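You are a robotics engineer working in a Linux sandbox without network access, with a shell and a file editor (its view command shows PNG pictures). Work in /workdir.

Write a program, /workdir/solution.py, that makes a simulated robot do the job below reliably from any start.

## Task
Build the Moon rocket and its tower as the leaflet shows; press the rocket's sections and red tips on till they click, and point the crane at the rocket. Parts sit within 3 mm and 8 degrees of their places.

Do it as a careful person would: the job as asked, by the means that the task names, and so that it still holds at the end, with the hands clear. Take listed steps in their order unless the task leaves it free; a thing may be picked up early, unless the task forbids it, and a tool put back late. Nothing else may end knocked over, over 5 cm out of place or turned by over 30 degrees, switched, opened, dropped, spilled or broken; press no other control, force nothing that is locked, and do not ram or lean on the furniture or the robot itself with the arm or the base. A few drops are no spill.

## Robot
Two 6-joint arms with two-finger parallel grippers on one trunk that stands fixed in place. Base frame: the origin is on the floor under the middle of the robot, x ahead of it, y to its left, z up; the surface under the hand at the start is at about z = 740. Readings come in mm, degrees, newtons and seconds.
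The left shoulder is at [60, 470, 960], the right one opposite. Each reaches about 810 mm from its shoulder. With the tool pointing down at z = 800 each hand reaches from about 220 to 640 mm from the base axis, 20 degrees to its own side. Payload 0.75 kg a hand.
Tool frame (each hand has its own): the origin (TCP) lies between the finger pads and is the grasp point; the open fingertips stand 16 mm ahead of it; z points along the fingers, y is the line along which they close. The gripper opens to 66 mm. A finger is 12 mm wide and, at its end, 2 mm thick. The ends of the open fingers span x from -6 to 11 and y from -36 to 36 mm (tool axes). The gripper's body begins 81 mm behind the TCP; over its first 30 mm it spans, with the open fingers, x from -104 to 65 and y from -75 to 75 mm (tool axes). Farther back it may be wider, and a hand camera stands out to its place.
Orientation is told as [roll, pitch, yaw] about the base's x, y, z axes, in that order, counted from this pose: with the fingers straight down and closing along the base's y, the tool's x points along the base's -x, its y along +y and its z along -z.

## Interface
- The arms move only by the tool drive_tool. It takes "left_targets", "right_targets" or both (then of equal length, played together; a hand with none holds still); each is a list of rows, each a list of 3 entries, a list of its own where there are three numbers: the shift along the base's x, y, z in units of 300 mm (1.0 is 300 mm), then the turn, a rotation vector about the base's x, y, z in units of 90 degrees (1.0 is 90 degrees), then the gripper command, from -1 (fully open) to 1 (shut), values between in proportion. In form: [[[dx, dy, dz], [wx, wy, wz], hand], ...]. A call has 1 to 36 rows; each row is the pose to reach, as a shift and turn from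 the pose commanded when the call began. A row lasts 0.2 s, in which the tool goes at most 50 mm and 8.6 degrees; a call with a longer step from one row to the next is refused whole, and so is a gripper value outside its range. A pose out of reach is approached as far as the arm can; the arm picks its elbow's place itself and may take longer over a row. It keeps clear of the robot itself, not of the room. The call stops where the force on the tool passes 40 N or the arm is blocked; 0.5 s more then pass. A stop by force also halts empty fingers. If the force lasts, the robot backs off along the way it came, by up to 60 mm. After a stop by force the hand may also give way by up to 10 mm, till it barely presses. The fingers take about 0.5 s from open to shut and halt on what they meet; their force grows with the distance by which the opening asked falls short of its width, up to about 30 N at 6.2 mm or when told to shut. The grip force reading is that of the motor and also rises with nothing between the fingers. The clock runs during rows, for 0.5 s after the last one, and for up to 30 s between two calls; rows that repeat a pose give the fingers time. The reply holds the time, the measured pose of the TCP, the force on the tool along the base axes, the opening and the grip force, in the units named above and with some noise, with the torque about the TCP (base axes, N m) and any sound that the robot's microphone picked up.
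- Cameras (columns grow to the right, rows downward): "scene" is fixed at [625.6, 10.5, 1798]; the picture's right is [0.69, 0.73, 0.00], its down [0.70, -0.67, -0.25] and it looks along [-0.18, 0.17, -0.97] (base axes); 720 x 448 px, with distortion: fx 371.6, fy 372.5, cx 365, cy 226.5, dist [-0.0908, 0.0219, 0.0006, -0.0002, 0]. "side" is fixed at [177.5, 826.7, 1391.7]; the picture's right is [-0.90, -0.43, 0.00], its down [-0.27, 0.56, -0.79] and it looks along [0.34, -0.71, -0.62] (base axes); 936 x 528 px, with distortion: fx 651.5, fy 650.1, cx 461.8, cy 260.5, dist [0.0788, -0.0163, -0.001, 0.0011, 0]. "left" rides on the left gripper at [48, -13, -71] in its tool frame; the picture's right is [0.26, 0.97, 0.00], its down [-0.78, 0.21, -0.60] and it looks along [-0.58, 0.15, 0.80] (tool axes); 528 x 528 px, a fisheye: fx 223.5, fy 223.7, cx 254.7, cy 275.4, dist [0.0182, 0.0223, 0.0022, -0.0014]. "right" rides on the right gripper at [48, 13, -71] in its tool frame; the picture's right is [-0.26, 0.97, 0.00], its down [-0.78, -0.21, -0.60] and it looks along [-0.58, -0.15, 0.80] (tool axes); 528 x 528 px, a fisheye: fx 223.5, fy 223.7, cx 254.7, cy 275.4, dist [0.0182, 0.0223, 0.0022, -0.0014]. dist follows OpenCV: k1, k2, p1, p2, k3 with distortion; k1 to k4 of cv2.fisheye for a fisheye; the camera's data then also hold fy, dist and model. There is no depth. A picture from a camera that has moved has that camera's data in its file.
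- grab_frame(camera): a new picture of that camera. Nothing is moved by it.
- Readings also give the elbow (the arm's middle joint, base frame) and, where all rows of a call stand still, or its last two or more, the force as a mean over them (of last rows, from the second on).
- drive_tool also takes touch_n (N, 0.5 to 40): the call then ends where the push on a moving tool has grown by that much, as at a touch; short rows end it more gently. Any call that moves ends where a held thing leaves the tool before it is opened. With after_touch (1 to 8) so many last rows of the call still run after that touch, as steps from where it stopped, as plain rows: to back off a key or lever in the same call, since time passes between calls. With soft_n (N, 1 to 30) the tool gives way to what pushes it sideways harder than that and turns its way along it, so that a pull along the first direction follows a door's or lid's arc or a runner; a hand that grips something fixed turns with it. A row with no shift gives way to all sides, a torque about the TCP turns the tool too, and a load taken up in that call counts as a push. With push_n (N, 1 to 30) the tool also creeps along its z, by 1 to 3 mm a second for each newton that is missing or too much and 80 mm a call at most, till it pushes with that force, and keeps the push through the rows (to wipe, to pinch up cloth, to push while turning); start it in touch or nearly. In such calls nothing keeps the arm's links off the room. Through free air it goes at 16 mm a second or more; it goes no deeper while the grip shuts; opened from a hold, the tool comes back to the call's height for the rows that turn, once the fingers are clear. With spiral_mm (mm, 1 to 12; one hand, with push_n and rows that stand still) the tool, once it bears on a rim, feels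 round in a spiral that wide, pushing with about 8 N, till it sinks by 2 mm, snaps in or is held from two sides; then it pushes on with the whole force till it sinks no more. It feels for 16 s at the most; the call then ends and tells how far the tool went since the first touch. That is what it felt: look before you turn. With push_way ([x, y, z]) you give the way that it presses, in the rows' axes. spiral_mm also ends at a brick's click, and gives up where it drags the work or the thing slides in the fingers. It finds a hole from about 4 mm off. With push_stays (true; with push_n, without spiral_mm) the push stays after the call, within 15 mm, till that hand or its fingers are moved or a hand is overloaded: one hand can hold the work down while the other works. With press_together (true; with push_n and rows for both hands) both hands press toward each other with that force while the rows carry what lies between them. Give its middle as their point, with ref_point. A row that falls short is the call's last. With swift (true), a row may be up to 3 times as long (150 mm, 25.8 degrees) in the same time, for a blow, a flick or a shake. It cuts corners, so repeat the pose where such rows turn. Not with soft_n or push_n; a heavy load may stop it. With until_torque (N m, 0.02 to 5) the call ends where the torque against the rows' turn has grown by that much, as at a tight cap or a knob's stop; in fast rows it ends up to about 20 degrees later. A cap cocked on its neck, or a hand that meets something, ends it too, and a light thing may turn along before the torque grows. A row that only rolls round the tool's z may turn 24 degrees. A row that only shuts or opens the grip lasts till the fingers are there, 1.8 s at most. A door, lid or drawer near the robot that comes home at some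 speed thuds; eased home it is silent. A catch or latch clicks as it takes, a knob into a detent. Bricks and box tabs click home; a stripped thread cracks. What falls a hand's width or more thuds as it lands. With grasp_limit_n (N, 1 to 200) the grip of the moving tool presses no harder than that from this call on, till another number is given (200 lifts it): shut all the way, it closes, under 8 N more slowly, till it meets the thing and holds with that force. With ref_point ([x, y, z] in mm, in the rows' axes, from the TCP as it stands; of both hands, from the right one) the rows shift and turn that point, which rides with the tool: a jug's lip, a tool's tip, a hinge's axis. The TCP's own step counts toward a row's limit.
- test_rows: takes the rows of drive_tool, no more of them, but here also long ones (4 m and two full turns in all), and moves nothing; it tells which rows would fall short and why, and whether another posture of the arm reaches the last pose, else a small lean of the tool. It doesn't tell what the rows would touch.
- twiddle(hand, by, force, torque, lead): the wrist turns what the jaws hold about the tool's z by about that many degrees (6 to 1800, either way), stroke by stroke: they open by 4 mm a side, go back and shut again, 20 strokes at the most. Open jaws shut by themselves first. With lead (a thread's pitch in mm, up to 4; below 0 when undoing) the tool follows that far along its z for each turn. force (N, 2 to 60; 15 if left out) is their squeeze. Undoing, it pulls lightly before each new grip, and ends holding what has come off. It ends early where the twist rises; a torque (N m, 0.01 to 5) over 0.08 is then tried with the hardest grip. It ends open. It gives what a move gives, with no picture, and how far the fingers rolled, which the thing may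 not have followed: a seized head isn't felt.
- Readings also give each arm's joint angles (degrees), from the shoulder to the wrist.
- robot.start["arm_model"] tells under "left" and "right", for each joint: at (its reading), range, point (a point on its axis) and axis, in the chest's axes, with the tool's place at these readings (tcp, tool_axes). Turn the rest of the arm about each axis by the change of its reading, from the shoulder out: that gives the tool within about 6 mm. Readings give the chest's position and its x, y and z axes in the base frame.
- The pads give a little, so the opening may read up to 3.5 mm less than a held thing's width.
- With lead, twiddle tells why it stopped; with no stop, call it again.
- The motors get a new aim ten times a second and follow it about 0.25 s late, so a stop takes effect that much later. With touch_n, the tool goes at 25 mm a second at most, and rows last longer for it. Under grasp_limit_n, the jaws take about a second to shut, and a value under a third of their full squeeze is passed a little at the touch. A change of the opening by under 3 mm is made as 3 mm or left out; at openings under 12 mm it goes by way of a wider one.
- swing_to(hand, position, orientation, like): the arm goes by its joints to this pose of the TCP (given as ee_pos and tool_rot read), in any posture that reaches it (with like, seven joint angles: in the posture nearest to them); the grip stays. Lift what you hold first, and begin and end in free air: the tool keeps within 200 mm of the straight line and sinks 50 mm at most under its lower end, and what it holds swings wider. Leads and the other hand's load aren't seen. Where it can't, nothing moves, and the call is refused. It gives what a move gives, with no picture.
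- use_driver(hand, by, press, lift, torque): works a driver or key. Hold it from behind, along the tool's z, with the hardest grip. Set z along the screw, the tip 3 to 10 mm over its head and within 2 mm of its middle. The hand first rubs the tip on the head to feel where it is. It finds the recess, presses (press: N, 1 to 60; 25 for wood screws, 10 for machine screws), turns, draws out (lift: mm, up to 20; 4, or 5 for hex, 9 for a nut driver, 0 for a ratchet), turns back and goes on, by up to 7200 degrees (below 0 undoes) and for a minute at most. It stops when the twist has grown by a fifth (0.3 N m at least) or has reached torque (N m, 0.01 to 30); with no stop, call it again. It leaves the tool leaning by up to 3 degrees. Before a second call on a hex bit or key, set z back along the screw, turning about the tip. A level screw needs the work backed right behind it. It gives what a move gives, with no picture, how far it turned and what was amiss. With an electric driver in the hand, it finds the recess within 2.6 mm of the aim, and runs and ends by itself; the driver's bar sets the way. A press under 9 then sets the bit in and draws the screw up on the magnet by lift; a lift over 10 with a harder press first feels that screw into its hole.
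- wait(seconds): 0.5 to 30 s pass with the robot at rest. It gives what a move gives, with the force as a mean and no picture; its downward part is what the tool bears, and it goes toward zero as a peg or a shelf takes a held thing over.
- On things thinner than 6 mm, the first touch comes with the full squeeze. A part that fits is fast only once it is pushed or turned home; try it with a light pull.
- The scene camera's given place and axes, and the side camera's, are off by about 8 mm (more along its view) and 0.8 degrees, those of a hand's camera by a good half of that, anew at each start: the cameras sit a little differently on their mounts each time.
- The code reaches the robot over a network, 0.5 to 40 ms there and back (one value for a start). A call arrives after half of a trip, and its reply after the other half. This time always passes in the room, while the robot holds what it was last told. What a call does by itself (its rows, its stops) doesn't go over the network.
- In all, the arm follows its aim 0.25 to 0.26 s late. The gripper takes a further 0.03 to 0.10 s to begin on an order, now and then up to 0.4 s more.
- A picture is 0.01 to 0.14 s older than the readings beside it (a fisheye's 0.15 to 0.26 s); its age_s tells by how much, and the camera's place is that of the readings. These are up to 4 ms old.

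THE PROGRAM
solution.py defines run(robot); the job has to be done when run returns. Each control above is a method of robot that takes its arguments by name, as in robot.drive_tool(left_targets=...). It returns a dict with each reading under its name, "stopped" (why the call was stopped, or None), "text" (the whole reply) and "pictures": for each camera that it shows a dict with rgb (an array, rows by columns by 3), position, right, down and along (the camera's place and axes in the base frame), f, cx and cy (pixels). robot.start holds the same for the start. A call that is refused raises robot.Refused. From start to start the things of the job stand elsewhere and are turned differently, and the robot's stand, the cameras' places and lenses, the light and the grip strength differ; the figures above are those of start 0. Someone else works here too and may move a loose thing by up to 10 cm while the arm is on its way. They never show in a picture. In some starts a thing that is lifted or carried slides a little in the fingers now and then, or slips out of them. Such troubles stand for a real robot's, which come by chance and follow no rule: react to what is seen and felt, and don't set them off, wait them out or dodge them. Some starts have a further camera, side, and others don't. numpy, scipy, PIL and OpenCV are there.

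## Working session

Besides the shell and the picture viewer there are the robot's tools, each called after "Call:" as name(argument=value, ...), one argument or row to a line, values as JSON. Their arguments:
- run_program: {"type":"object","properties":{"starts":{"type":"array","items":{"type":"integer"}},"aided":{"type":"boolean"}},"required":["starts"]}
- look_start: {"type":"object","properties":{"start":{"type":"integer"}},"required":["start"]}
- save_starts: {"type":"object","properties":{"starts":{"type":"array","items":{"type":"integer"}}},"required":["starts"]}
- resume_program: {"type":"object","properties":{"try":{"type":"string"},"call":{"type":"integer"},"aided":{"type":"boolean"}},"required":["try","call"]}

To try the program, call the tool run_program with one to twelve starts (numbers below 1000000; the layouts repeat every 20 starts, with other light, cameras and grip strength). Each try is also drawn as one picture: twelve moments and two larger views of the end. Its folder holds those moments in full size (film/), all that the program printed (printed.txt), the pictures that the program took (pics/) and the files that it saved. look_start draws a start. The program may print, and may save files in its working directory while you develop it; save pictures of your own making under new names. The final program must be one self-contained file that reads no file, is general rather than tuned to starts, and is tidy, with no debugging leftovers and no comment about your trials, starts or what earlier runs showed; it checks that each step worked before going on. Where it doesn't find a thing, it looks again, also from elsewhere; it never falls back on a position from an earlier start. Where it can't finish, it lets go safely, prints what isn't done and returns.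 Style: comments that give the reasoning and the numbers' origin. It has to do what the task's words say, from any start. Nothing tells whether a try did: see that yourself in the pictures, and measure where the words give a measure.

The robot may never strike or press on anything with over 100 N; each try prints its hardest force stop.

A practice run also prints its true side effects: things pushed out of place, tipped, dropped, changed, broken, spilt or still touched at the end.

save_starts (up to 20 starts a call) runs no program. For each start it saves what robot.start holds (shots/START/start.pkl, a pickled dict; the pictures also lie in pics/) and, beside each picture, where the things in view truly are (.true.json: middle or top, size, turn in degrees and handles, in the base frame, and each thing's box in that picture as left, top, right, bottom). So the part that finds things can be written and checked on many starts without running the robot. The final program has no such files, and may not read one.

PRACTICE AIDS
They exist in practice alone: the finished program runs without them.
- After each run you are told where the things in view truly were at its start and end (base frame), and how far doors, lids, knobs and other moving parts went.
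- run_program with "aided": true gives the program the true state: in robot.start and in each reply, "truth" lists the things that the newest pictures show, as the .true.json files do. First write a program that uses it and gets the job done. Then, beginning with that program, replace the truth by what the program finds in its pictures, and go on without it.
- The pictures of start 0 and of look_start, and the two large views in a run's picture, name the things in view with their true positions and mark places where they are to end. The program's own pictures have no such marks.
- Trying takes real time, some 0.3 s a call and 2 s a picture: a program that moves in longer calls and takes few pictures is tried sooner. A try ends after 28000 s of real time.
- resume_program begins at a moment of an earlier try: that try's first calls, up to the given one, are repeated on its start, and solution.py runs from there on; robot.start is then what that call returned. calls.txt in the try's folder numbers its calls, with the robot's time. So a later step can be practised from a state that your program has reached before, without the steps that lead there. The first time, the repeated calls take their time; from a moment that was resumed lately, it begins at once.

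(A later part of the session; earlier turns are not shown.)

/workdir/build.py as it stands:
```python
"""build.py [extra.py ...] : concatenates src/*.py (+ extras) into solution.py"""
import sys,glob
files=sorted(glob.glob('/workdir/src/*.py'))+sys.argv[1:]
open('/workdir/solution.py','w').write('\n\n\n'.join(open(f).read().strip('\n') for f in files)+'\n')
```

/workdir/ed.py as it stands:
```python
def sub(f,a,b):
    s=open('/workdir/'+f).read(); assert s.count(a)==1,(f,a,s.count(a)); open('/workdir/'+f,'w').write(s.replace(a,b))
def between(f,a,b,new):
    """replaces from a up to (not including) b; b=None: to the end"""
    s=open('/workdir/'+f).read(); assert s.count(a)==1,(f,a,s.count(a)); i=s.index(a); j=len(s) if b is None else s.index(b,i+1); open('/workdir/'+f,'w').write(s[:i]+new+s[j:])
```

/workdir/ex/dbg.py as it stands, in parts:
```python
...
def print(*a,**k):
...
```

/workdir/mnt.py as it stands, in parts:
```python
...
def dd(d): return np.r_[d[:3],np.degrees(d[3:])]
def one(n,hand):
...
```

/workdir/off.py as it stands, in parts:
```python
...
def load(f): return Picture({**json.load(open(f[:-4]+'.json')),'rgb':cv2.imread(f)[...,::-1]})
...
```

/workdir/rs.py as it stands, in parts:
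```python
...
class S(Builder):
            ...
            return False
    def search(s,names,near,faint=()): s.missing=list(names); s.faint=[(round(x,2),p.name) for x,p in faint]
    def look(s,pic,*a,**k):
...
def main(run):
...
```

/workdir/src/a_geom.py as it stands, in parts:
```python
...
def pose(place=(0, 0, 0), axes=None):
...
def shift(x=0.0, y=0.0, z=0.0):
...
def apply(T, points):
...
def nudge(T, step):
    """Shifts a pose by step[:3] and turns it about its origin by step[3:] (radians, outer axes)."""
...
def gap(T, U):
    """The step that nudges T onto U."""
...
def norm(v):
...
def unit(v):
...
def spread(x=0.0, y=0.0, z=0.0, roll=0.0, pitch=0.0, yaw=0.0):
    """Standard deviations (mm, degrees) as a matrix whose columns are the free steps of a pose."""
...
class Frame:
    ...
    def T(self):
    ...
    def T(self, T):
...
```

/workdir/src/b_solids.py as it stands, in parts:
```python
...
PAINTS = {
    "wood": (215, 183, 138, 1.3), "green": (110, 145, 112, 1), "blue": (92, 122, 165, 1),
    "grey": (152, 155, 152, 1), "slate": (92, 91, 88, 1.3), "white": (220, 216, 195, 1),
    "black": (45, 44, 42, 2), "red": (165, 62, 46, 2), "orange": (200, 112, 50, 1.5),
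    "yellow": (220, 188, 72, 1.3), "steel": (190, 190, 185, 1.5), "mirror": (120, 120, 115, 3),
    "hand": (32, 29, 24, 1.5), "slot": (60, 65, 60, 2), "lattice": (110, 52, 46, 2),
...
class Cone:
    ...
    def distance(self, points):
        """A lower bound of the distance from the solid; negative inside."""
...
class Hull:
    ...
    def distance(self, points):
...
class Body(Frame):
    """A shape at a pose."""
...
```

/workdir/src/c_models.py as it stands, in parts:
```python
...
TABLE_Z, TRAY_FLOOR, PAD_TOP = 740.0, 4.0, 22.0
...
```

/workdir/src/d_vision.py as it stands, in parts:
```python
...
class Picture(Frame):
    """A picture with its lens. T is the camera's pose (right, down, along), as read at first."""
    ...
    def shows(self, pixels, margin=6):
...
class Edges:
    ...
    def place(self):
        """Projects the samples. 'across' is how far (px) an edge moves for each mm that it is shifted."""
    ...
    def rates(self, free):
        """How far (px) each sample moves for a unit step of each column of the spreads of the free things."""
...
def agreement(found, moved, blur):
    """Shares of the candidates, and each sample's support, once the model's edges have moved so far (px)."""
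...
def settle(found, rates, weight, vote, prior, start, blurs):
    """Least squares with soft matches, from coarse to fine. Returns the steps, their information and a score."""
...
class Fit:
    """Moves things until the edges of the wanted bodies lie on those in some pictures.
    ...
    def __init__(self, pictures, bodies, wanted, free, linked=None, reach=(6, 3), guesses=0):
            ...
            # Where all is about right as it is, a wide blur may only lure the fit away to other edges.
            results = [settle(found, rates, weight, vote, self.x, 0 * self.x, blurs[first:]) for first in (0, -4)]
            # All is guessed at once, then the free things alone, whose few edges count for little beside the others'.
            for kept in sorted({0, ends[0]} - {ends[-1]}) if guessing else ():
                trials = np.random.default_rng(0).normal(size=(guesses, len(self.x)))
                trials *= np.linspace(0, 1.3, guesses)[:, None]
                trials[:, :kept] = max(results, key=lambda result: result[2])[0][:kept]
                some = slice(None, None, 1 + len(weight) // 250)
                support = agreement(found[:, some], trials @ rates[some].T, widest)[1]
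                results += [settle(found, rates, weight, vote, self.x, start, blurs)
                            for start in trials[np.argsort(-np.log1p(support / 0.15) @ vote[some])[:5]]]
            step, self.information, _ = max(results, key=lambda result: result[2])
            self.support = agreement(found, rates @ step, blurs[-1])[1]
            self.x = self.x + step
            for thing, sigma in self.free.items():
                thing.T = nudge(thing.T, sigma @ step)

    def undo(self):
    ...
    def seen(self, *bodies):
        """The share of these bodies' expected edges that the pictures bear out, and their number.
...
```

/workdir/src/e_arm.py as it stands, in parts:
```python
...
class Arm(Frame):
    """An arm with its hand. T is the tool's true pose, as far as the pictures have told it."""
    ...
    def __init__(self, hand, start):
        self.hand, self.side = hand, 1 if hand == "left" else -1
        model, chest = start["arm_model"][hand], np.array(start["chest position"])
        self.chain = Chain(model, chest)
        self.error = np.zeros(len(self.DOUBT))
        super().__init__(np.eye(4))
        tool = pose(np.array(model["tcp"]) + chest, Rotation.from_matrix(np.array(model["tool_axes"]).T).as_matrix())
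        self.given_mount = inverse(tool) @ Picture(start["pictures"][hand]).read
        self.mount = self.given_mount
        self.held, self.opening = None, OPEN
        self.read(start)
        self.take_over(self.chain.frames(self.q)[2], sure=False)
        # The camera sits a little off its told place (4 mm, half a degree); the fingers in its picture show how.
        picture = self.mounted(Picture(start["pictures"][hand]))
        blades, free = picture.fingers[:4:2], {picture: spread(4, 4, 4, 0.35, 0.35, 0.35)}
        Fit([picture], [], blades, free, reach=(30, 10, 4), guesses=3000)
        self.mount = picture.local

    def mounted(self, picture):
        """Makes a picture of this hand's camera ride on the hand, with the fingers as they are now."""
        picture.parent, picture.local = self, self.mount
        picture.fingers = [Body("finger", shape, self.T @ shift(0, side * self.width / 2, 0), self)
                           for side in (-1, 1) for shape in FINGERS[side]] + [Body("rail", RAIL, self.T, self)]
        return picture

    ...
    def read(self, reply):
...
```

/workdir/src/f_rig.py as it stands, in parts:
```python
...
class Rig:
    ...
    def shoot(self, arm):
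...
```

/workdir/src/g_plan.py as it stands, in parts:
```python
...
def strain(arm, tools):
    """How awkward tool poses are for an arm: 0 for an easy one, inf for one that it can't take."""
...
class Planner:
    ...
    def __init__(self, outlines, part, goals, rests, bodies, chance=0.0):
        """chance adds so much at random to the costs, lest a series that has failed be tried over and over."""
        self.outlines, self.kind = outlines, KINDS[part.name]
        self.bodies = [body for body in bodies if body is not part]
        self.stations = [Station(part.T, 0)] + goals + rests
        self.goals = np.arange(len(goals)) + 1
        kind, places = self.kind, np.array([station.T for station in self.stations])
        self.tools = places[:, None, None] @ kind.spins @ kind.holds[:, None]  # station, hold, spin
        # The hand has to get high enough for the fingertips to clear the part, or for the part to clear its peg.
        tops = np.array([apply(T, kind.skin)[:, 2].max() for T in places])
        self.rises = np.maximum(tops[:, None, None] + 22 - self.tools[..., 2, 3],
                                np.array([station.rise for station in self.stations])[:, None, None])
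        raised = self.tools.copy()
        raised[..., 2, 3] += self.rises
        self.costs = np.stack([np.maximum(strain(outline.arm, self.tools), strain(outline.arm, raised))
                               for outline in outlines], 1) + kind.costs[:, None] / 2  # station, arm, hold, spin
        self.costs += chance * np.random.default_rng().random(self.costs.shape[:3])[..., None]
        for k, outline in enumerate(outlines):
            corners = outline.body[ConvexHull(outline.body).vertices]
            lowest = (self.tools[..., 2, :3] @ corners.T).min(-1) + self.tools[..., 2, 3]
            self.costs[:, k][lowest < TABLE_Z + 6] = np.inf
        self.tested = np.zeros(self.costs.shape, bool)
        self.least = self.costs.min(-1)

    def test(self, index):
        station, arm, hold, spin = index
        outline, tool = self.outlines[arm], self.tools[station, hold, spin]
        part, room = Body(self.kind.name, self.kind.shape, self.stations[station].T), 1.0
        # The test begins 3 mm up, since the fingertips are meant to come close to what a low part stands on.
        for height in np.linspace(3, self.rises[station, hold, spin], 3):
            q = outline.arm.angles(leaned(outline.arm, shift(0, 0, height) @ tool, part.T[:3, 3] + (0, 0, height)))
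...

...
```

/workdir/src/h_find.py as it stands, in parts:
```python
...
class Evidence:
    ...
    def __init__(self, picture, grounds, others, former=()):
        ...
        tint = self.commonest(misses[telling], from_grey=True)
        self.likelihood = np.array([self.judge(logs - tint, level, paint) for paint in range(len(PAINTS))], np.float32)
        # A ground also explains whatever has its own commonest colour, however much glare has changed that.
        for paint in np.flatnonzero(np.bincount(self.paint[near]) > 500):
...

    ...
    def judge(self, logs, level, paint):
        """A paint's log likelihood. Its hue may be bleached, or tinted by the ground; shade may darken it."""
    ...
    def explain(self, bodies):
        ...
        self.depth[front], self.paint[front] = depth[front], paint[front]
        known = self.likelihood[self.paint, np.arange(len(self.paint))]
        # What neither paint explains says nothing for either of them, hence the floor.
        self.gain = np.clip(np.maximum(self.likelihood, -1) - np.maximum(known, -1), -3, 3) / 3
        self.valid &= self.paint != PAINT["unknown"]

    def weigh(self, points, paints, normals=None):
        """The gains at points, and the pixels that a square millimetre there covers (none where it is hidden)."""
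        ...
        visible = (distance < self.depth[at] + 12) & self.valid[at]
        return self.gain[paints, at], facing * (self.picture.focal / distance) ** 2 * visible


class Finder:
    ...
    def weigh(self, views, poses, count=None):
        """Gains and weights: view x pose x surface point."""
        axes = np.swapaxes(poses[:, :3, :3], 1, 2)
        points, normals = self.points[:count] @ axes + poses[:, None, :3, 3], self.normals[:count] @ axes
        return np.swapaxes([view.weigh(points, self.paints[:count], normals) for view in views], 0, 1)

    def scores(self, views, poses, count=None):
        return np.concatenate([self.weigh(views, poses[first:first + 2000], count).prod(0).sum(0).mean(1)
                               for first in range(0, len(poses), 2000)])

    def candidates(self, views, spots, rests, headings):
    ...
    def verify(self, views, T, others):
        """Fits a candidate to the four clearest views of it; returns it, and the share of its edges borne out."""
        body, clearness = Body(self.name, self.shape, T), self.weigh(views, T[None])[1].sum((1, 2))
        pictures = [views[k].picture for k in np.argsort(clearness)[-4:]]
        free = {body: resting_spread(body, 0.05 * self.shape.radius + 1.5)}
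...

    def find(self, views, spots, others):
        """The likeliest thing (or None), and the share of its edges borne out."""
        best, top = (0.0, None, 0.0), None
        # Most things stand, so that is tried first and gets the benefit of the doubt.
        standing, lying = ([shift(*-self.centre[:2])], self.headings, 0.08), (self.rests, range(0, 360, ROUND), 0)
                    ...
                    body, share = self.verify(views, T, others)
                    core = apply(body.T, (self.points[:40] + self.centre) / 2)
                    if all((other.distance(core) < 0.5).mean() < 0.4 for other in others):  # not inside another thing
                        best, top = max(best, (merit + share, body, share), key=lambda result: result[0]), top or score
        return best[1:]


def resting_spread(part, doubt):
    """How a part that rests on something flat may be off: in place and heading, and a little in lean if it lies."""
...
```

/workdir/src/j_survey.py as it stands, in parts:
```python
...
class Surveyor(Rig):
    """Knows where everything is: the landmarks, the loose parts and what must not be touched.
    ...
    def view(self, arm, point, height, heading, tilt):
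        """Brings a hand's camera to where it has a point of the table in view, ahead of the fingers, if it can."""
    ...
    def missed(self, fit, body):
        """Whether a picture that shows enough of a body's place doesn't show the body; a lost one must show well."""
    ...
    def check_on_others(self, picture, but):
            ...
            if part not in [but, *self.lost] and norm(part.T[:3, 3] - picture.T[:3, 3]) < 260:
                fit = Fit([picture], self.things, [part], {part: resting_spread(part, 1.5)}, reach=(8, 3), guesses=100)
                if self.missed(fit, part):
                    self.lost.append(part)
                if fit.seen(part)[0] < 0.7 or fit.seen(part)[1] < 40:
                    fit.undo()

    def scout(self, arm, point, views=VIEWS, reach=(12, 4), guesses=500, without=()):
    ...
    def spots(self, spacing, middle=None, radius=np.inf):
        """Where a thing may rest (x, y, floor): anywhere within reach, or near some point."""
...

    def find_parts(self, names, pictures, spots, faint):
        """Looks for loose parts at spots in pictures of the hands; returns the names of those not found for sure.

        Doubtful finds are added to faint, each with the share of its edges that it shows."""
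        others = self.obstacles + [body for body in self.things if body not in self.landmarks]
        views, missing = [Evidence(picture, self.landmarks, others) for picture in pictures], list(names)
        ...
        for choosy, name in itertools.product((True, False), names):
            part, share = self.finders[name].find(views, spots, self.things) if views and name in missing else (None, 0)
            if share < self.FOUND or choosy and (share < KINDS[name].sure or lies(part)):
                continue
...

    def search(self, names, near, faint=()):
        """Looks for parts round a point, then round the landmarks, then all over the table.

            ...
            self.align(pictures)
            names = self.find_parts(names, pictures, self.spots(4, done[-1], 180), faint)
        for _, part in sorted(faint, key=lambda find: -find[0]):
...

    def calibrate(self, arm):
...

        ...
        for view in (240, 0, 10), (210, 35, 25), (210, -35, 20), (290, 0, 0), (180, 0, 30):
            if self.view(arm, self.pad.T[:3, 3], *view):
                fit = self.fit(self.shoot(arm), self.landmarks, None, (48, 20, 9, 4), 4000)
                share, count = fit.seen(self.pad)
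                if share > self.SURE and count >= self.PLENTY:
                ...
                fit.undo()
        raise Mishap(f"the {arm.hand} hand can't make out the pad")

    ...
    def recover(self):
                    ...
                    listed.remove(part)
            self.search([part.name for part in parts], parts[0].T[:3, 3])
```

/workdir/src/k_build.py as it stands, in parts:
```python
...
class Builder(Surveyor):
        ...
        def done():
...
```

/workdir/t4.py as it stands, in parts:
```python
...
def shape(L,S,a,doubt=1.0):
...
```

```bash
cd /workdir && cp -r src old/src_048 && python - <<'E'
from ed import *
# 1. camera mount
sub('src/e_arm.py','''        self.mount = self.given_mount
''','''        self.mount, self.mount_share = self.given_mount, 0.0
''')
sub('src/e_arm.py','''        # The camera sits a little off its told place (4 mm, half a degree); the fingers in its picture show how.
        picture = self.mounted(Picture(start["pictures"][hand]))
        blades, free = picture.fingers[:4:2], {picture: spread(4, 4, 4, 0.35, 0.35, 0.35)}
        Fit([picture], [], blades, free, reach=(30, 10, 4), guesses=3000)
        self.mount = picture.local
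''','''        self.find_mount(self.mounted(Picture(start["pictures"][hand])))

    def find_mount(self, picture):
        """Learns from the fingers in a picture where the camera sits; returns whether that is known for sure.

        It is off its told place by 4 mm and half a degree, but at times by more than one fit can bridge.
        Four fifths of the edges of each finger fit only at the true place."""
        blades, free = picture.fingers[:4:2], {picture: spread(4, 4, 4, 0.35, 0.35, 0.35)}
        for guess in [(0, 0, 0), *itertools.product((-8, 8), repeat=3)]:
            if self.mount_share < 0.8:
                picture.local = self.given_mount @ shift(*guess)
                fit = Fit([picture], [], blades, free, reach=(30, 10, 4), guesses=3000)
                share = min(fit.seen(blade)[0] for blade in blades)
                if share > self.mount_share:
                    self.mount, self.mount_share = picture.local, share
        picture.local = self.mount
        return self.mount_share >= 0.8
''')
sub('src/j_survey.py','''            if self.view(arm, self.pad.T[:3, 3], *view):
                fit = self.fit(self.shoot(arm), self.landmarks, None, (48, 20, 9, 4), 4000)
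''','''            if self.view(arm, self.pad.T[:3, 3], *view) and arm.find_mount(picture := self.shoot(arm)):
                fit = self.fit(picture, self.landmarks, None, (48, 20, 9, 4), 4000)
''')
sub('src/j_survey.py','''hand can't make out the pad")''','''hand can't make out its fingers or the pad")''')
# 2. memory
sub('src/d_vision.py','''                support = agreement(found[:, some], trials @ rates[some].T, widest)[1]
                results += [settle(found, rates, weight, vote, self.x, start, blurs)
                            for start in trials[np.argsort(-np.log1p(support / 0.15) @ vote[some])[:5]]]
''','''                votes = [np.log1p(agreement(found[:, some], batch @ rates[some].T, widest)[1] / 0.15) @ vote[some]
                         for batch in np.array_split(trials, guesses // 100)]  # all at once would fill 300 MB
                results += [settle(found, rates, weight, vote, self.x, start, blurs)
                            for start in trials[np.argsort(-np.concatenate(votes))[:5]]]
''')
sub('src/h_find.py','''        self.likelihood = np.array([self.judge(logs - tint, level, paint) for paint in range(len(PAINTS))], np.float32)
''','''        # What neither of two paints explains says nothing for either of them, hence the floor.
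        self.likelihood = np.array([np.maximum(self.judge(logs - tint, level, paint), -1).astype(np.float16)
                                    for paint in range(len(PAINTS))])
''')
sub('src/h_find.py','''        known = self.likelihood[self.paint, np.arange(len(self.paint))]
        # What neither paint explains says nothing for either of them, hence the floor.
        self.gain = np.clip(np.maximum(self.likelihood, -1) - np.maximum(known, -1), -3, 3) / 3
''','''        self.known = self.likelihood[self.paint, np.arange(len(self.paint))].astype(np.float32)
''')
sub('src/h_find.py','''        return self.gain[paints, at], facing''','''        gain = np.clip(self.likelihood[paints, at] - self.known[at], -3, 3) / 3
        return gain, facing''')
sub('src/h_find.py','''        """Gains and weights: view x pose x surface point."""''','''        """The gains and weights (pose x surface point) in one view after another."""''')
sub('src/h_find.py','''        return np.swapaxes([view.weigh(points, self.paints[:count], normals) for view in views], 0, 1)
''','''        return (view.weigh(points, self.paints[:count], normals) for view in views)
''')
sub('src/h_find.py','''        return np.concatenate([self.weigh(views, poses[first:first + 2000], count).prod(0).sum(0).mean(1)
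                               for first in range(0, len(poses), 2000)])
''','''        return np.concatenate([sum(gain * weight for gain, weight in self.weigh(views, batch, count)).mean(1)
                               for batch in np.array_split(poses, 1 + len(poses) // 200)])
''')
sub('src/h_find.py','''        body, clearness = Body(self.name, self.shape, T), self.weigh(views, T[None])[1].sum((1, 2))
''','''        body, clearness = Body(self.name, self.shape, T), [weight.sum() for _, weight in self.weigh(views, T[None])]
''')
E
export OMP_NUM_THREADS=1; python mem.py 048_start33316; python mnt.py | head -4
```

```text
imported 85.19140625
Evidence __init__ peak 102 -> 131 now 118
Evidence __init__ peak 143 -> 172 now 157
Evidence __init__ peak 172 -> 179 now 165
Evidence __init__ peak 183 -> 190 now 176
Evidence __init__ peak 190 -> 195 now 180
Evidence __init__ peak 195 -> 200 now 186
Evidence __init__ peak 200 -> 205 now 189
Evidence __init__ peak 205 -> 210 now 194
Evidence __init__ peak 210 -> 215 now 201
Evidence __init__ peak 215 -> 221 now 204
Evidence __init__ peak 221 -> 226 now 210
Evidence __init__ peak 226 -> 232 now 217
048_start33316 p 0.64/0.85 g 0.56/0.65 b 0.44/0.45 off [1.9 0.2] cpu 77 
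    fir56 tai80 tow67 tow71 rin85 thi73 cra82 tip97 fin90 fin83 fin84 fin89 cap81 esc69 sec59 boo91 boo71 tip91L  
after survey 232.0625 210.6796875
Planner __init__ peak 232 -> 352 now 251
after arrange 351.7890625 210.8671875
22 right [0.85 1.  ] [-0.91 -4.33  1.44  0.35  0.34 -0.2 ]
2 right [0.86 1.  ] [-3.35 -4.33  2.71 -0.41 -0.24  0.21]
12 right [0.87 1.  ] [ 1.65  4.48 -3.55  0.3  -0.02 -0.11]
61207 right [0.88 1.  ] [ 3.19  7.06 -7.4  -0.05 -0.04 -0.14]
```

```bash
cd /workdir && export OMP_NUM_THREADS=1 && python - <<'E'
from ed import *
sub('src/g_plan.py','''            lowest = (self.tools[..., 2, :3] @ corners.T).min(-1) + self.tools[..., 2, 3]
''','''            lowest = np.array([(tools[..., 2, :3] @ corners.T).min(-1) + tools[..., 2, 3] for tools in self.tools])
''')
E
(python mem.py 048_start77704 | grep -v Evidence) &
python - <<'E'
from mnt import *
import copy
a,p,E,sup,sh=one(77704,'left'); print('77704 left',sh,dd(gap(a.given_mount,a.mount)))
rng=np.random.default_rng(1); out=[]
for n in sorted(map(int,os.listdir('shots')))[::2]:
    for hand in ('left','right'):
        st=pickle.load(open(f'/workdir/shots/{n}/start.pkl','rb')); a=Arm(hand,st); true=a.mount
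        d=unit(rng.normal(size=3))*rng.uniform(12,20)   # true total offset
        b=copy.copy(a); b.given_mount=nudge(a.given_mount,np.r_[true[:3,3]-a.given_mount[:3,3]+d,0,0,0]); b.mount,b.mount_share=b.given_mount,0.
        t=time.process_time(); ok=b.find_mount(b.mounted(Picture(st['pictures'][hand])))
        out.append((norm(gap(true,b.mount)[:3]),np.degrees(norm(gap(true,b.mount)[3:])),b.mount_share,norm(d),time.process_time()-t,n))
out=np.array(sorted(out)); print(len(out),np.median(out,0)); print(out[-6:])
E
wait
```

```text
77704 left [np.float64(0.948318804483188), np.float64(0.9775659001682557)] [-14.5   -4.49   0.74   0.06   0.22  -0.39]
80 [ 0.11  0.05  0.98 15.81  0.07 95.  ]
[[    8.36     0.96     0.8     19.85     0.05     4.  ]
 [    9.74     1.38     0.84    12.32     0.05     8.  ]
 [    9.92     1.2      0.87    12.21     0.05   102.  ]
 [   14.13     1.09     0.76    19.58     0.34  9913.  ]
 [   14.16     1.27     0.82    18.48     0.04    26.  ]
 [   14.52     1.44     0.8     17.19     0.05 45617.  ]]
imported 85.265625
048_start77704 p 0.88/0.93 g 0.43/0.50 b 0.50/0.54 off [-6.6  2.3] cpu 86 
    tow78 tow78 rin86 cra88 tip95 fin91 fin94 fin92 fin91 esc77 fir80 sec76 tai85 boo85 boo87 thi84 tip94L cap85  
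after survey 222.67578125 195.90625
Planner __init__ peak 225 -> 347 now 256
Planner __init__ peak 347 -> 364 now 266
draw [-28.   0.   0.   0.   0. -20.]
after arrange 364.30859375 196.1484375
```

```bash
cd /workdir && export OMP_NUM_THREADS=1 && python - <<'E'
from ed import *
s=open('src/e_arm.py').read()
a=s.index('    def find_mount'); b=s.index('    def mounted')
s=s[:a]+'''    def find_mount(self, picture):
        """Learns from the fingers in a picture where the camera sits; returns whether four fifths of their edges fit.

        It is off its told place by 4 mm and half a degree, but at times by more than one fit can bridge."""
        blades, free = picture.fingers[:4:2], {picture: spread(4, 4, 4, 0.35, 0.35, 0.35)}
        for guess in [(0, 0, 0), *itertools.product((-8, 8), repeat=3)]:
            picture.local = self.given_mount @ shift(*guess)
            Fit([picture], [], blades, free, reach=(30, 10, 4), guesses=3000)
            # Much of a shift can be mimicked by a turn, so the turn starts afresh and the fit is made again.
            picture.local = pose(picture.local[:3, 3], self.given_mount[:3, :3])
            share = Fit([picture], [], blades, free, reach=(10, 4), guesses=300).seen(*blades)[0]
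            if share > self.mount_share:
                self.mount, self.mount_share = picture.local, share
        picture.local = self.mount
        return self.mount_share > 0.8

'''+s[b:]
open('src/e_arm.py','w').write(s)
E
cat > mnt2.py <<'E'
from mnt import *
import copy
def old(a,st,hand):
    b=copy.copy(a); b.mount=b.given_mount; p=b.mounted(Picture(st['pictures'][hand]))
    Fit([p],[],p.fingers[:4:2],{p:spread(4,4,4,.35,.35,.35)},reach=(30,10,4),guesses=3000); return p.local
rng=np.random.default_rng(1); out=[]; D=[]; S=[]
for n in sorted(map(int,os.listdir('shots')))[int(sys.argv[1])::2]:
    for hand in ('left','right'):
        st=pickle.load(open(f'/workdir/shots/{n}/start.pkl','rb')); a=Arm(hand,st); true=a.mount
        D.append(np.r_[dd(gap(old(a,st,hand),true)),a.mount_share,n]); S.append(dd(gap(a.given_mount,true)))
        d=unit(rng.normal(size=3))*rng.uniform(12,20)   # true total offset
        b=copy.copy(a); b.given_mount=nudge(a.given_mount,np.r_[true[:3,3]-a.given_mount[:3,3]+d,0,0,0]); b.mount,b.mount_share=b.given_mount,0.
        t=time.process_time(); ok=b.find_mount(b.mounted(Picture(st['pictures'][hand])))
        out.append((norm(gap(true,b.mount)[:3]),np.degrees(norm(gap(true,b.mount)[3:])),b.mount_share,a.mount_share,norm(d),time.process_time()-t,n))
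out=np.array(sorted(out)); print(len(out),np.median(out,0)); print(out[-5:])
D=np.array(sorted(D,key=lambda d:norm(d[:3]))); print('vs old',np.median(abs(D),0),'min share',D[:,6].min()); print(D[-4:]); print('spread',np.std(S,0))
E
python mnt2.py 0 > o1 & python mnt2.py 1 > o2; wait; cat o1 o2
```

```text
80 [ 0.01  0.    0.99  0.99 15.81  0.54 95.  ]
[[   0.21    0.14    0.99    0.99   12.91    0.61 1009.  ]
 [   0.22    0.18    0.98    0.99   17.28    0.58   18.  ]
 [   0.3     0.15    0.99    0.99   12.75    0.53  208.  ]
 [   0.32    0.11    0.98    0.98   14.53    0.57  214.  ]
 [  14.17    1.07    0.82    1.     19.58    0.49 9913.  ]]
vs old [ 0.01  0.02  0.02  0.01  0.01  0.01  0.99 95.  ] min share 0.9388753056234719
[[   -0.06     0.05     0.17     0.02     0.02     0.03     0.99   208.  ]
 [   -0.17     0.08    -0.05     0.04     0.15     0.01     0.99   202.  ]
 [    0.11    -0.01     0.3      0.04    -0.06    -0.07     0.98   214.  ]
 [  -19.13    -6.97    -5.26    -0.02    -0.16    -0.29     0.96 77704.  ]]
spread [3.95 3.37 4.16 0.21 0.22 0.23]
78 [ 0.01  0.    0.99  0.99 16.02  0.54 95.  ]
[[    0.13     0.08     0.99     0.99    15.27     0.5      1.  ]
 [    0.13     0.09     0.98     0.98    15.99     0.59 33316.  ]
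 [    0.15     0.09     0.97     0.97    18.45     0.49   104.  ]
 [    0.23     0.13     0.94     0.93    15.       0.53    22.  ]
 [   11.64     0.35     0.73     0.98    19.58     0.53 12314.  ]]
vs old [ 0.01  0.02  0.02  0.01  0.01  0.01  0.99 95.  ] min share 0.9292452830188678
[[    0.02     0.02    -0.11     0.01     0.01     0.01     1.      93.  ]
 [   -0.11    -0.08    -0.      -0.05     0.08    -0.02     0.98 33316.  ]
 [   -0.01    -0.1      0.09    -0.05    -0.03    -0.04     0.99  7712.  ]
 [   -0.08     0.07    -0.1      0.04     0.07     0.02     1.      17.  ]]
spread [3.92 3.34 4.94 0.18 0.21 0.23]
```

```bash
cd /workdir && export OMP_NUM_THREADS=1 && python - <<'E'
from ed import *
sub('src/e_arm.py','''        """Learns from the fingers in a picture where the camera sits; returns whether four fifths of their edges fit.

        It is off its told place by 4 mm and half a degree, but at times by more than one fit can bridge."""
''','''        """Learns from the fingers in a picture where the camera sits; returns whether that is known for sure.

        It is off its told place by 4 mm and half a degree, but may be by more than one fit can bridge."""
''')
sub('src/e_arm.py','''        return self.mount_share > 0.8
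''','''        return self.mount_share > 0.85  # the dark fingers stand out, so the true place shows nearly all their edges
''')
# planner, station by station
s=open('src/g_plan.py').read()
a=s.index('        raised = self.tools.copy()'); b=s.index('        self.tested = np.zeros')
print(s[a:b])
s=s[:a]+'''        self.costs = np.stack([self.prices(outline) for outline in outlines], 1)  # station, arm, hold, spin
        self.costs += chance * np.random.default_rng().random(self.costs.shape[:3])[..., None]
'''+s[b:]
s=s.replace('''    def test(self, index):''','''    def prices(self, outline):
        """The cost of each of an arm's postures, at the worse end of its rise; none may put the hand in the table."""
        corners, costs = outline.body[ConvexHull(outline.body).vertices], []
        for first in range(0, len(self.tools), 20):  # all stations at once would fill 150 MB
            tools, rises = self.tools[first:first + 20], self.rises[first:first + 20]
            raised = tools.copy()
            raised[..., 2, 3] += rises
            cost = np.maximum(strain(outline.arm, tools), strain(outline.arm, raised)) + self.kind.costs[:, None] / 2
            lowest = (tools[..., 2, :3] @ corners.T).min(-1) + tools[..., 2, 3]
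            costs.append(np.where(lowest < TABLE_Z + 6, np.inf, cost))
        return np.concatenate(costs)

    def test(self, index):''')
open('src/g_plan.py','w').write(s)
# second, wider look before a part counts as gone
sub('src/j_survey.py','''                fit = Fit([picture], self.things, [part], {part: resting_spread(part, 1.5)}, reach=(8, 3), guesses=100)
                if self.missed(fit, part):
                    self.lost.append(part)
''','''                fit = Fit([picture], self.things, [part], {part: resting_spread(part, 1.5)}, reach=(8, 3), guesses=100)
                if self.missed(fit, part):  # from so near, a part that is only some mm off needs a wider search
                    fit.undo()
                    fit = Fit([picture], self.things, [part], {part: resting_spread(part, 4)}, None, (24, 8, 3), 600)
                    self.lost += [part] if fit.seen(part)[0] < self.SURE else []
''')
# former places compete
sub('src/h_find.py','''    def find(self, views, spots, others):
        """The likeliest thing (or None), and the share of its edges borne out."""
        best, top = (0.0, None, 0.0), None
''','''    def apart(self, body, others):
        """Whether a find isn't inside another thing."""
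        core = apply(body.T, (self.points[:40] + self.centre) / 2)
        return all((other.distance(core) < 0.5).mean() < 0.4 for other in others)

    def find(self, views, spots, others, hints=()):
        """The likeliest thing (or None), and the share of its edges borne out. hints are poses to try in any case."""
        best, top = (0.0, None, 0.0), None
''')
sub('src/h_find.py','''                    core = apply(body.T, (self.points[:40] + self.centre) / 2)
                    if all((other.distance(core) < 0.5).mean() < 0.4 for other in others):  # not inside another thing
                        best, top = max(best, (merit + share, body, share), key=lambda result: result[0]), top or score
        return best[1:]
''','''                    if self.apart(body, others):
                        best, top = max(best, (merit + share, body, share), key=lambda result: result[0]), top or score
        hinted = [self.verify(views, T, others) for T in hints]
        return max([best[1:]] + [find for find in hinted if self.apart(find[0], others)], key=lambda find: find[1])
''')
sub('src/j_survey.py','''    def find_parts(self, names, pictures, spots, faint):''','''    def find_parts(self, names, pictures, spots, faint, former=()):''')
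sub('src/j_survey.py','''        Doubtful finds are added to faint, each with the share of its edges that it shows."""''','''        Doubtful finds are added to faint, each with the share of its edges that it shows.
        former are the lost parts as they were last seen, since one that was missed may still be there."""''')
sub('src/j_survey.py','''            part, share = self.finders[name].find(views, spots, self.things) if views and name in missing else (None, 0)
''','''            if not views or name not in missing:
                continue
            hints = [part.T for part in former if part.name == name]
            part, share = self.finders[name].find(views, spots, self.things, hints)
''')
sub('src/j_survey.py','''    def search(self, names, near, faint=()):''','''    def search(self, names, near, faint=(), former=()):''')
sub('src/j_survey.py','''self.spots(4, done[-1], 180), faint)''','''self.spots(4, done[-1], 180), faint, former)''')
sub('src/j_survey.py','''parts[0].T[:3, 3])''','''parts[0].T[:3, 3], (), parts)''')
E
python build.py && python undef.py
cat > refind.py <<'E'
"""after a replayed survey: take each part out again and search for it as after a shove (4 near views, all spots within 180 mm, no hint)"""
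import rs
from rs import *
PICS=[]
_al=Surveyor.align
def al(s,p): PICS[:]=p; _al(s,p)
Surveyor.align=al
def prep(run):
    import os
    b=rs.main(run)
    return b,list(PICS)
if __name__=='__main__':
    for run in sys.argv[1:]:
        b,P=prep(run)
        n=run.split('start')[1]
        for p in P: p.rgb=p.rgb.astype(np.uint8)
        pickle.dump(dict(things=[(x.name,x.T) for x in b.things],leaflet=b.obstacles[1].T,pics=[(dict(rgb=p.rgb,position=p.read[:3,3],right=p.read[:3,0],down=p.read[:3,1],along=p.read[:3,2],f=p.focal,fy=p.lens[1,1],cx=p.lens[0,2],cy=p.lens[1,2],dist=p.distortion,model='fisheye'),p.T,[f.T for f in p.fingers]) for p in P]),open(f'sv/{n}.pkl','wb'))
E
mkdir -p sv; sed -i 's/def search(s,names,near,faint=()):/def search(s,names,near,faint=(),former=()):/' rs.py
(timeout 560 python refind.py 048_start61207 048_start1009 048_start2310 048_start4511 048_start7712 048_start9913 > o1 2>&1 &) ; python mem.py 048_start77704 | grep -v Evidence; timeout 400 python refind.py 048_start12314 048_start20015 048_start45617 048_start33316 > o2 2>&1; sleep 20; cat o1 o2
```

```text
        raised = self.tools.copy()
        raised[..., 2, 3] += self.rises
        self.costs = np.stack([np.maximum(strain(outline.arm, self.tools), strain(outline.arm, raised))
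                               for outline in outlines], 1) + kind.costs[:, None] / 2  # station, arm, hold, spin
        self.costs += chance * np.random.default_rng().random(self.costs.shape[:3])[..., None]
        for k, outline in enumerate(outlines):
            corners = outline.body[ConvexHull(outline.body).vertices]
            lowest = np.array([(tools[..., 2, :3] @ corners.T).min(-1) + tools[..., 2, 3] for tools in self.tools])
            self.costs[:, k][lowest < TABLE_Z + 6] = np.inf

undefined []
unused []
self attrs undefined []
long lines []
imported 84.77734375
048_start77704 p 0.88/0.94 g 0.51/0.60 b 0.46/0.51 off [-6.7  2.4] cpu 62 
    fir65 sec76 tai85 tow82 tow83 boo84 boo87 rin88 thi83 cra89 tip96 fin93 fin94 fin90 fin89 cap83 esc78 tip94L  
after survey 223.03125 193.21875
Planner __init__ peak 223 -> 253 now 253
draw [-28.   0.   0.   0.   0. -20.]
after arrange 254.33984375 221.71484375
048_start61207 p 0.74/0.87 g 0.55/0.68 b 0.40/0.51 off [-1.8  0.5] cpu 96 
    fir68 tai76 tow71 tow78 boo92 rin88 cra86 tip97 fin91 fin89 fin89 fin89 esc77 sec69 boo73 thi82 tip89L cap79  
048_start1009 p 0.84/0.92 g 0.40/0.58 b 0.56/0.62 off [ 3.9 -1.5] cpu 75 
    fir59 sec60 tai80 tow81 tow79 boo77 boo75 rin89 thi81 cra87 tip97 fin93 fin92 fin92 fin92 cap83 esc78 tip87L  
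048_start2310 p 0.80/0.92 g 0.46/0.58 b 0.47/0.53 off [-8.4  1.4] cpu 67 
    fir78 tai87 tow84 tow85 boo81 boo80 rin84 thi84 cra94 tip97 fin94 fin93 fin87 fin90 esc81 sec81 tip96L cap88  
048_start4511 p 0.77/0.90 g 0.48/0.51 b 0.48/0.52 off [-4.6 -3.5] cpu 59 
    fir74 sec73 tai82 tow81 tow81 boo89 boo84 rin86 thi83 cra91 tip97 fin91 fin95 fin90 fin88 cap82 esc77 tip95L  
048_start7712 p 0.82/0.92 g 0.50/0.58 b 0.46/0.49 off [3.7 0.8] cpu 76 
    fir70 sec70 tai76 tow76 tow76 boo86 boo87 rin91 thi75 cra76 tip97 fin90 fin90 fin85 fin91 cap80 tip95L MISSING [] [(np.float64(0.5), 'escape')]
048_start9913 p 0.85/0.92 g 0.54/0.61 b 0.59/0.63 off [-1.3 -4.8] cpu 62 
    fir76 sec83 tai86 tow90 tow86 boo81 boo81 rin92 thi85 cra92 tip96 fin93 fin95 fin92 fin91 cap88 esc82 tip94L  
048_start12314 p 0.85/0.93 g 0.40/0.52 b 0.51/0.62 off [ 5.2 -5.4] cpu 72 
    fir62 sec67 tai80 tow87 tow90 boo77 boo80 rin94 thi85 cra94 tip97 fin88 fin89 fin92 fin92 cap89 esc78 tip91L  
048_start20015 p 0.74/0.86 g 0.49/0.55 b 0.47/0.51 off [-0.9 -1.4] cpu 65 
    fir58 sec71 tai74 tow85 tow82 boo75 boo84 rin93 thi82 cra88 tip96 fin88 fin85 fin81 fin92 cap84 esc86 tip92L  
048_start45617 p 0.81/0.92 g 0.47/0.53 b 0.48/0.57 off [0.6 1.2] cpu 96 
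    sec79 tow86 tow89 boo90 boo71 rin87 cra91 tip97 fin91 fin86 fin90 fin80 esc77 fir69 tai75 thi87 tip92L cap88  
048_start33316 p 0.62/0.84 g 0.57/0.62 b 0.36/0.49 off [0.6 1.1] cpu 94 
    fir59 tai80 tow77 tow73 boo90 rin87 thi73 cra82 tip97 fin90 fin83 fin83 fin90 cap81 esc74 sec57 boo71 tip90L  
```

```bash
cd /workdir; ls sv; python undef.py; pgrep -af python
```

```text
1009.pkl
12314.pkl
20015.pkl
2310.pkl
33316.pkl
4511.pkl
45617.pkl
61207.pkl
7712.pkl
9913.pkl
undefined []
unused []
self attrs undefined []
long lines []
```

```bash
cd /workdir && python undef.py && wc -l solution.py src/* && ls runs | tail -20 && free -m
```

```text
undefined []
unused []
self attrs undefined []
long lines []
  2469 solution.py
   133 src/a_geom.py
   184 src/b_solids.py
   114 src/c_models.py
   251 src/d_vision.py
   209 src/e_arm.py
   141 src/f_rig.py
   323 src/g_plan.py
   197 src/h_find.py
    53 src/i_steps.py
   345 src/j_survey.py
   501 src/k_build.py
  4920 total
045_start103
046_start103
047_start100
047_start101
047_start102
047_start105
047_start106
047_start99
048_start1009
048_start12314
048_start20015
048_start2310
048_start33316
048_start4511
048_start45617
048_start58918
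048_start61207
048_start7712
048_start77704
048_start9913
               total        used        free      shared  buff/cache   available
Mem:            3984         393        3472          13         363        3591
Swap:              0           0           0
```

```bash
cd /workdir && cp -r src old/src_049 && python build.py ex/dbg.py && python undef.py && wc -l solution.py
```

```text
undefined []
unused []
self attrs undefined []
long lines [(2481, 188), (2501, 231), (2519, 149), (2524, 345), (2525, 212), (2530, 237), (2534, 264), (2544, 133), (2557, 169)]
2557 solution.py
```

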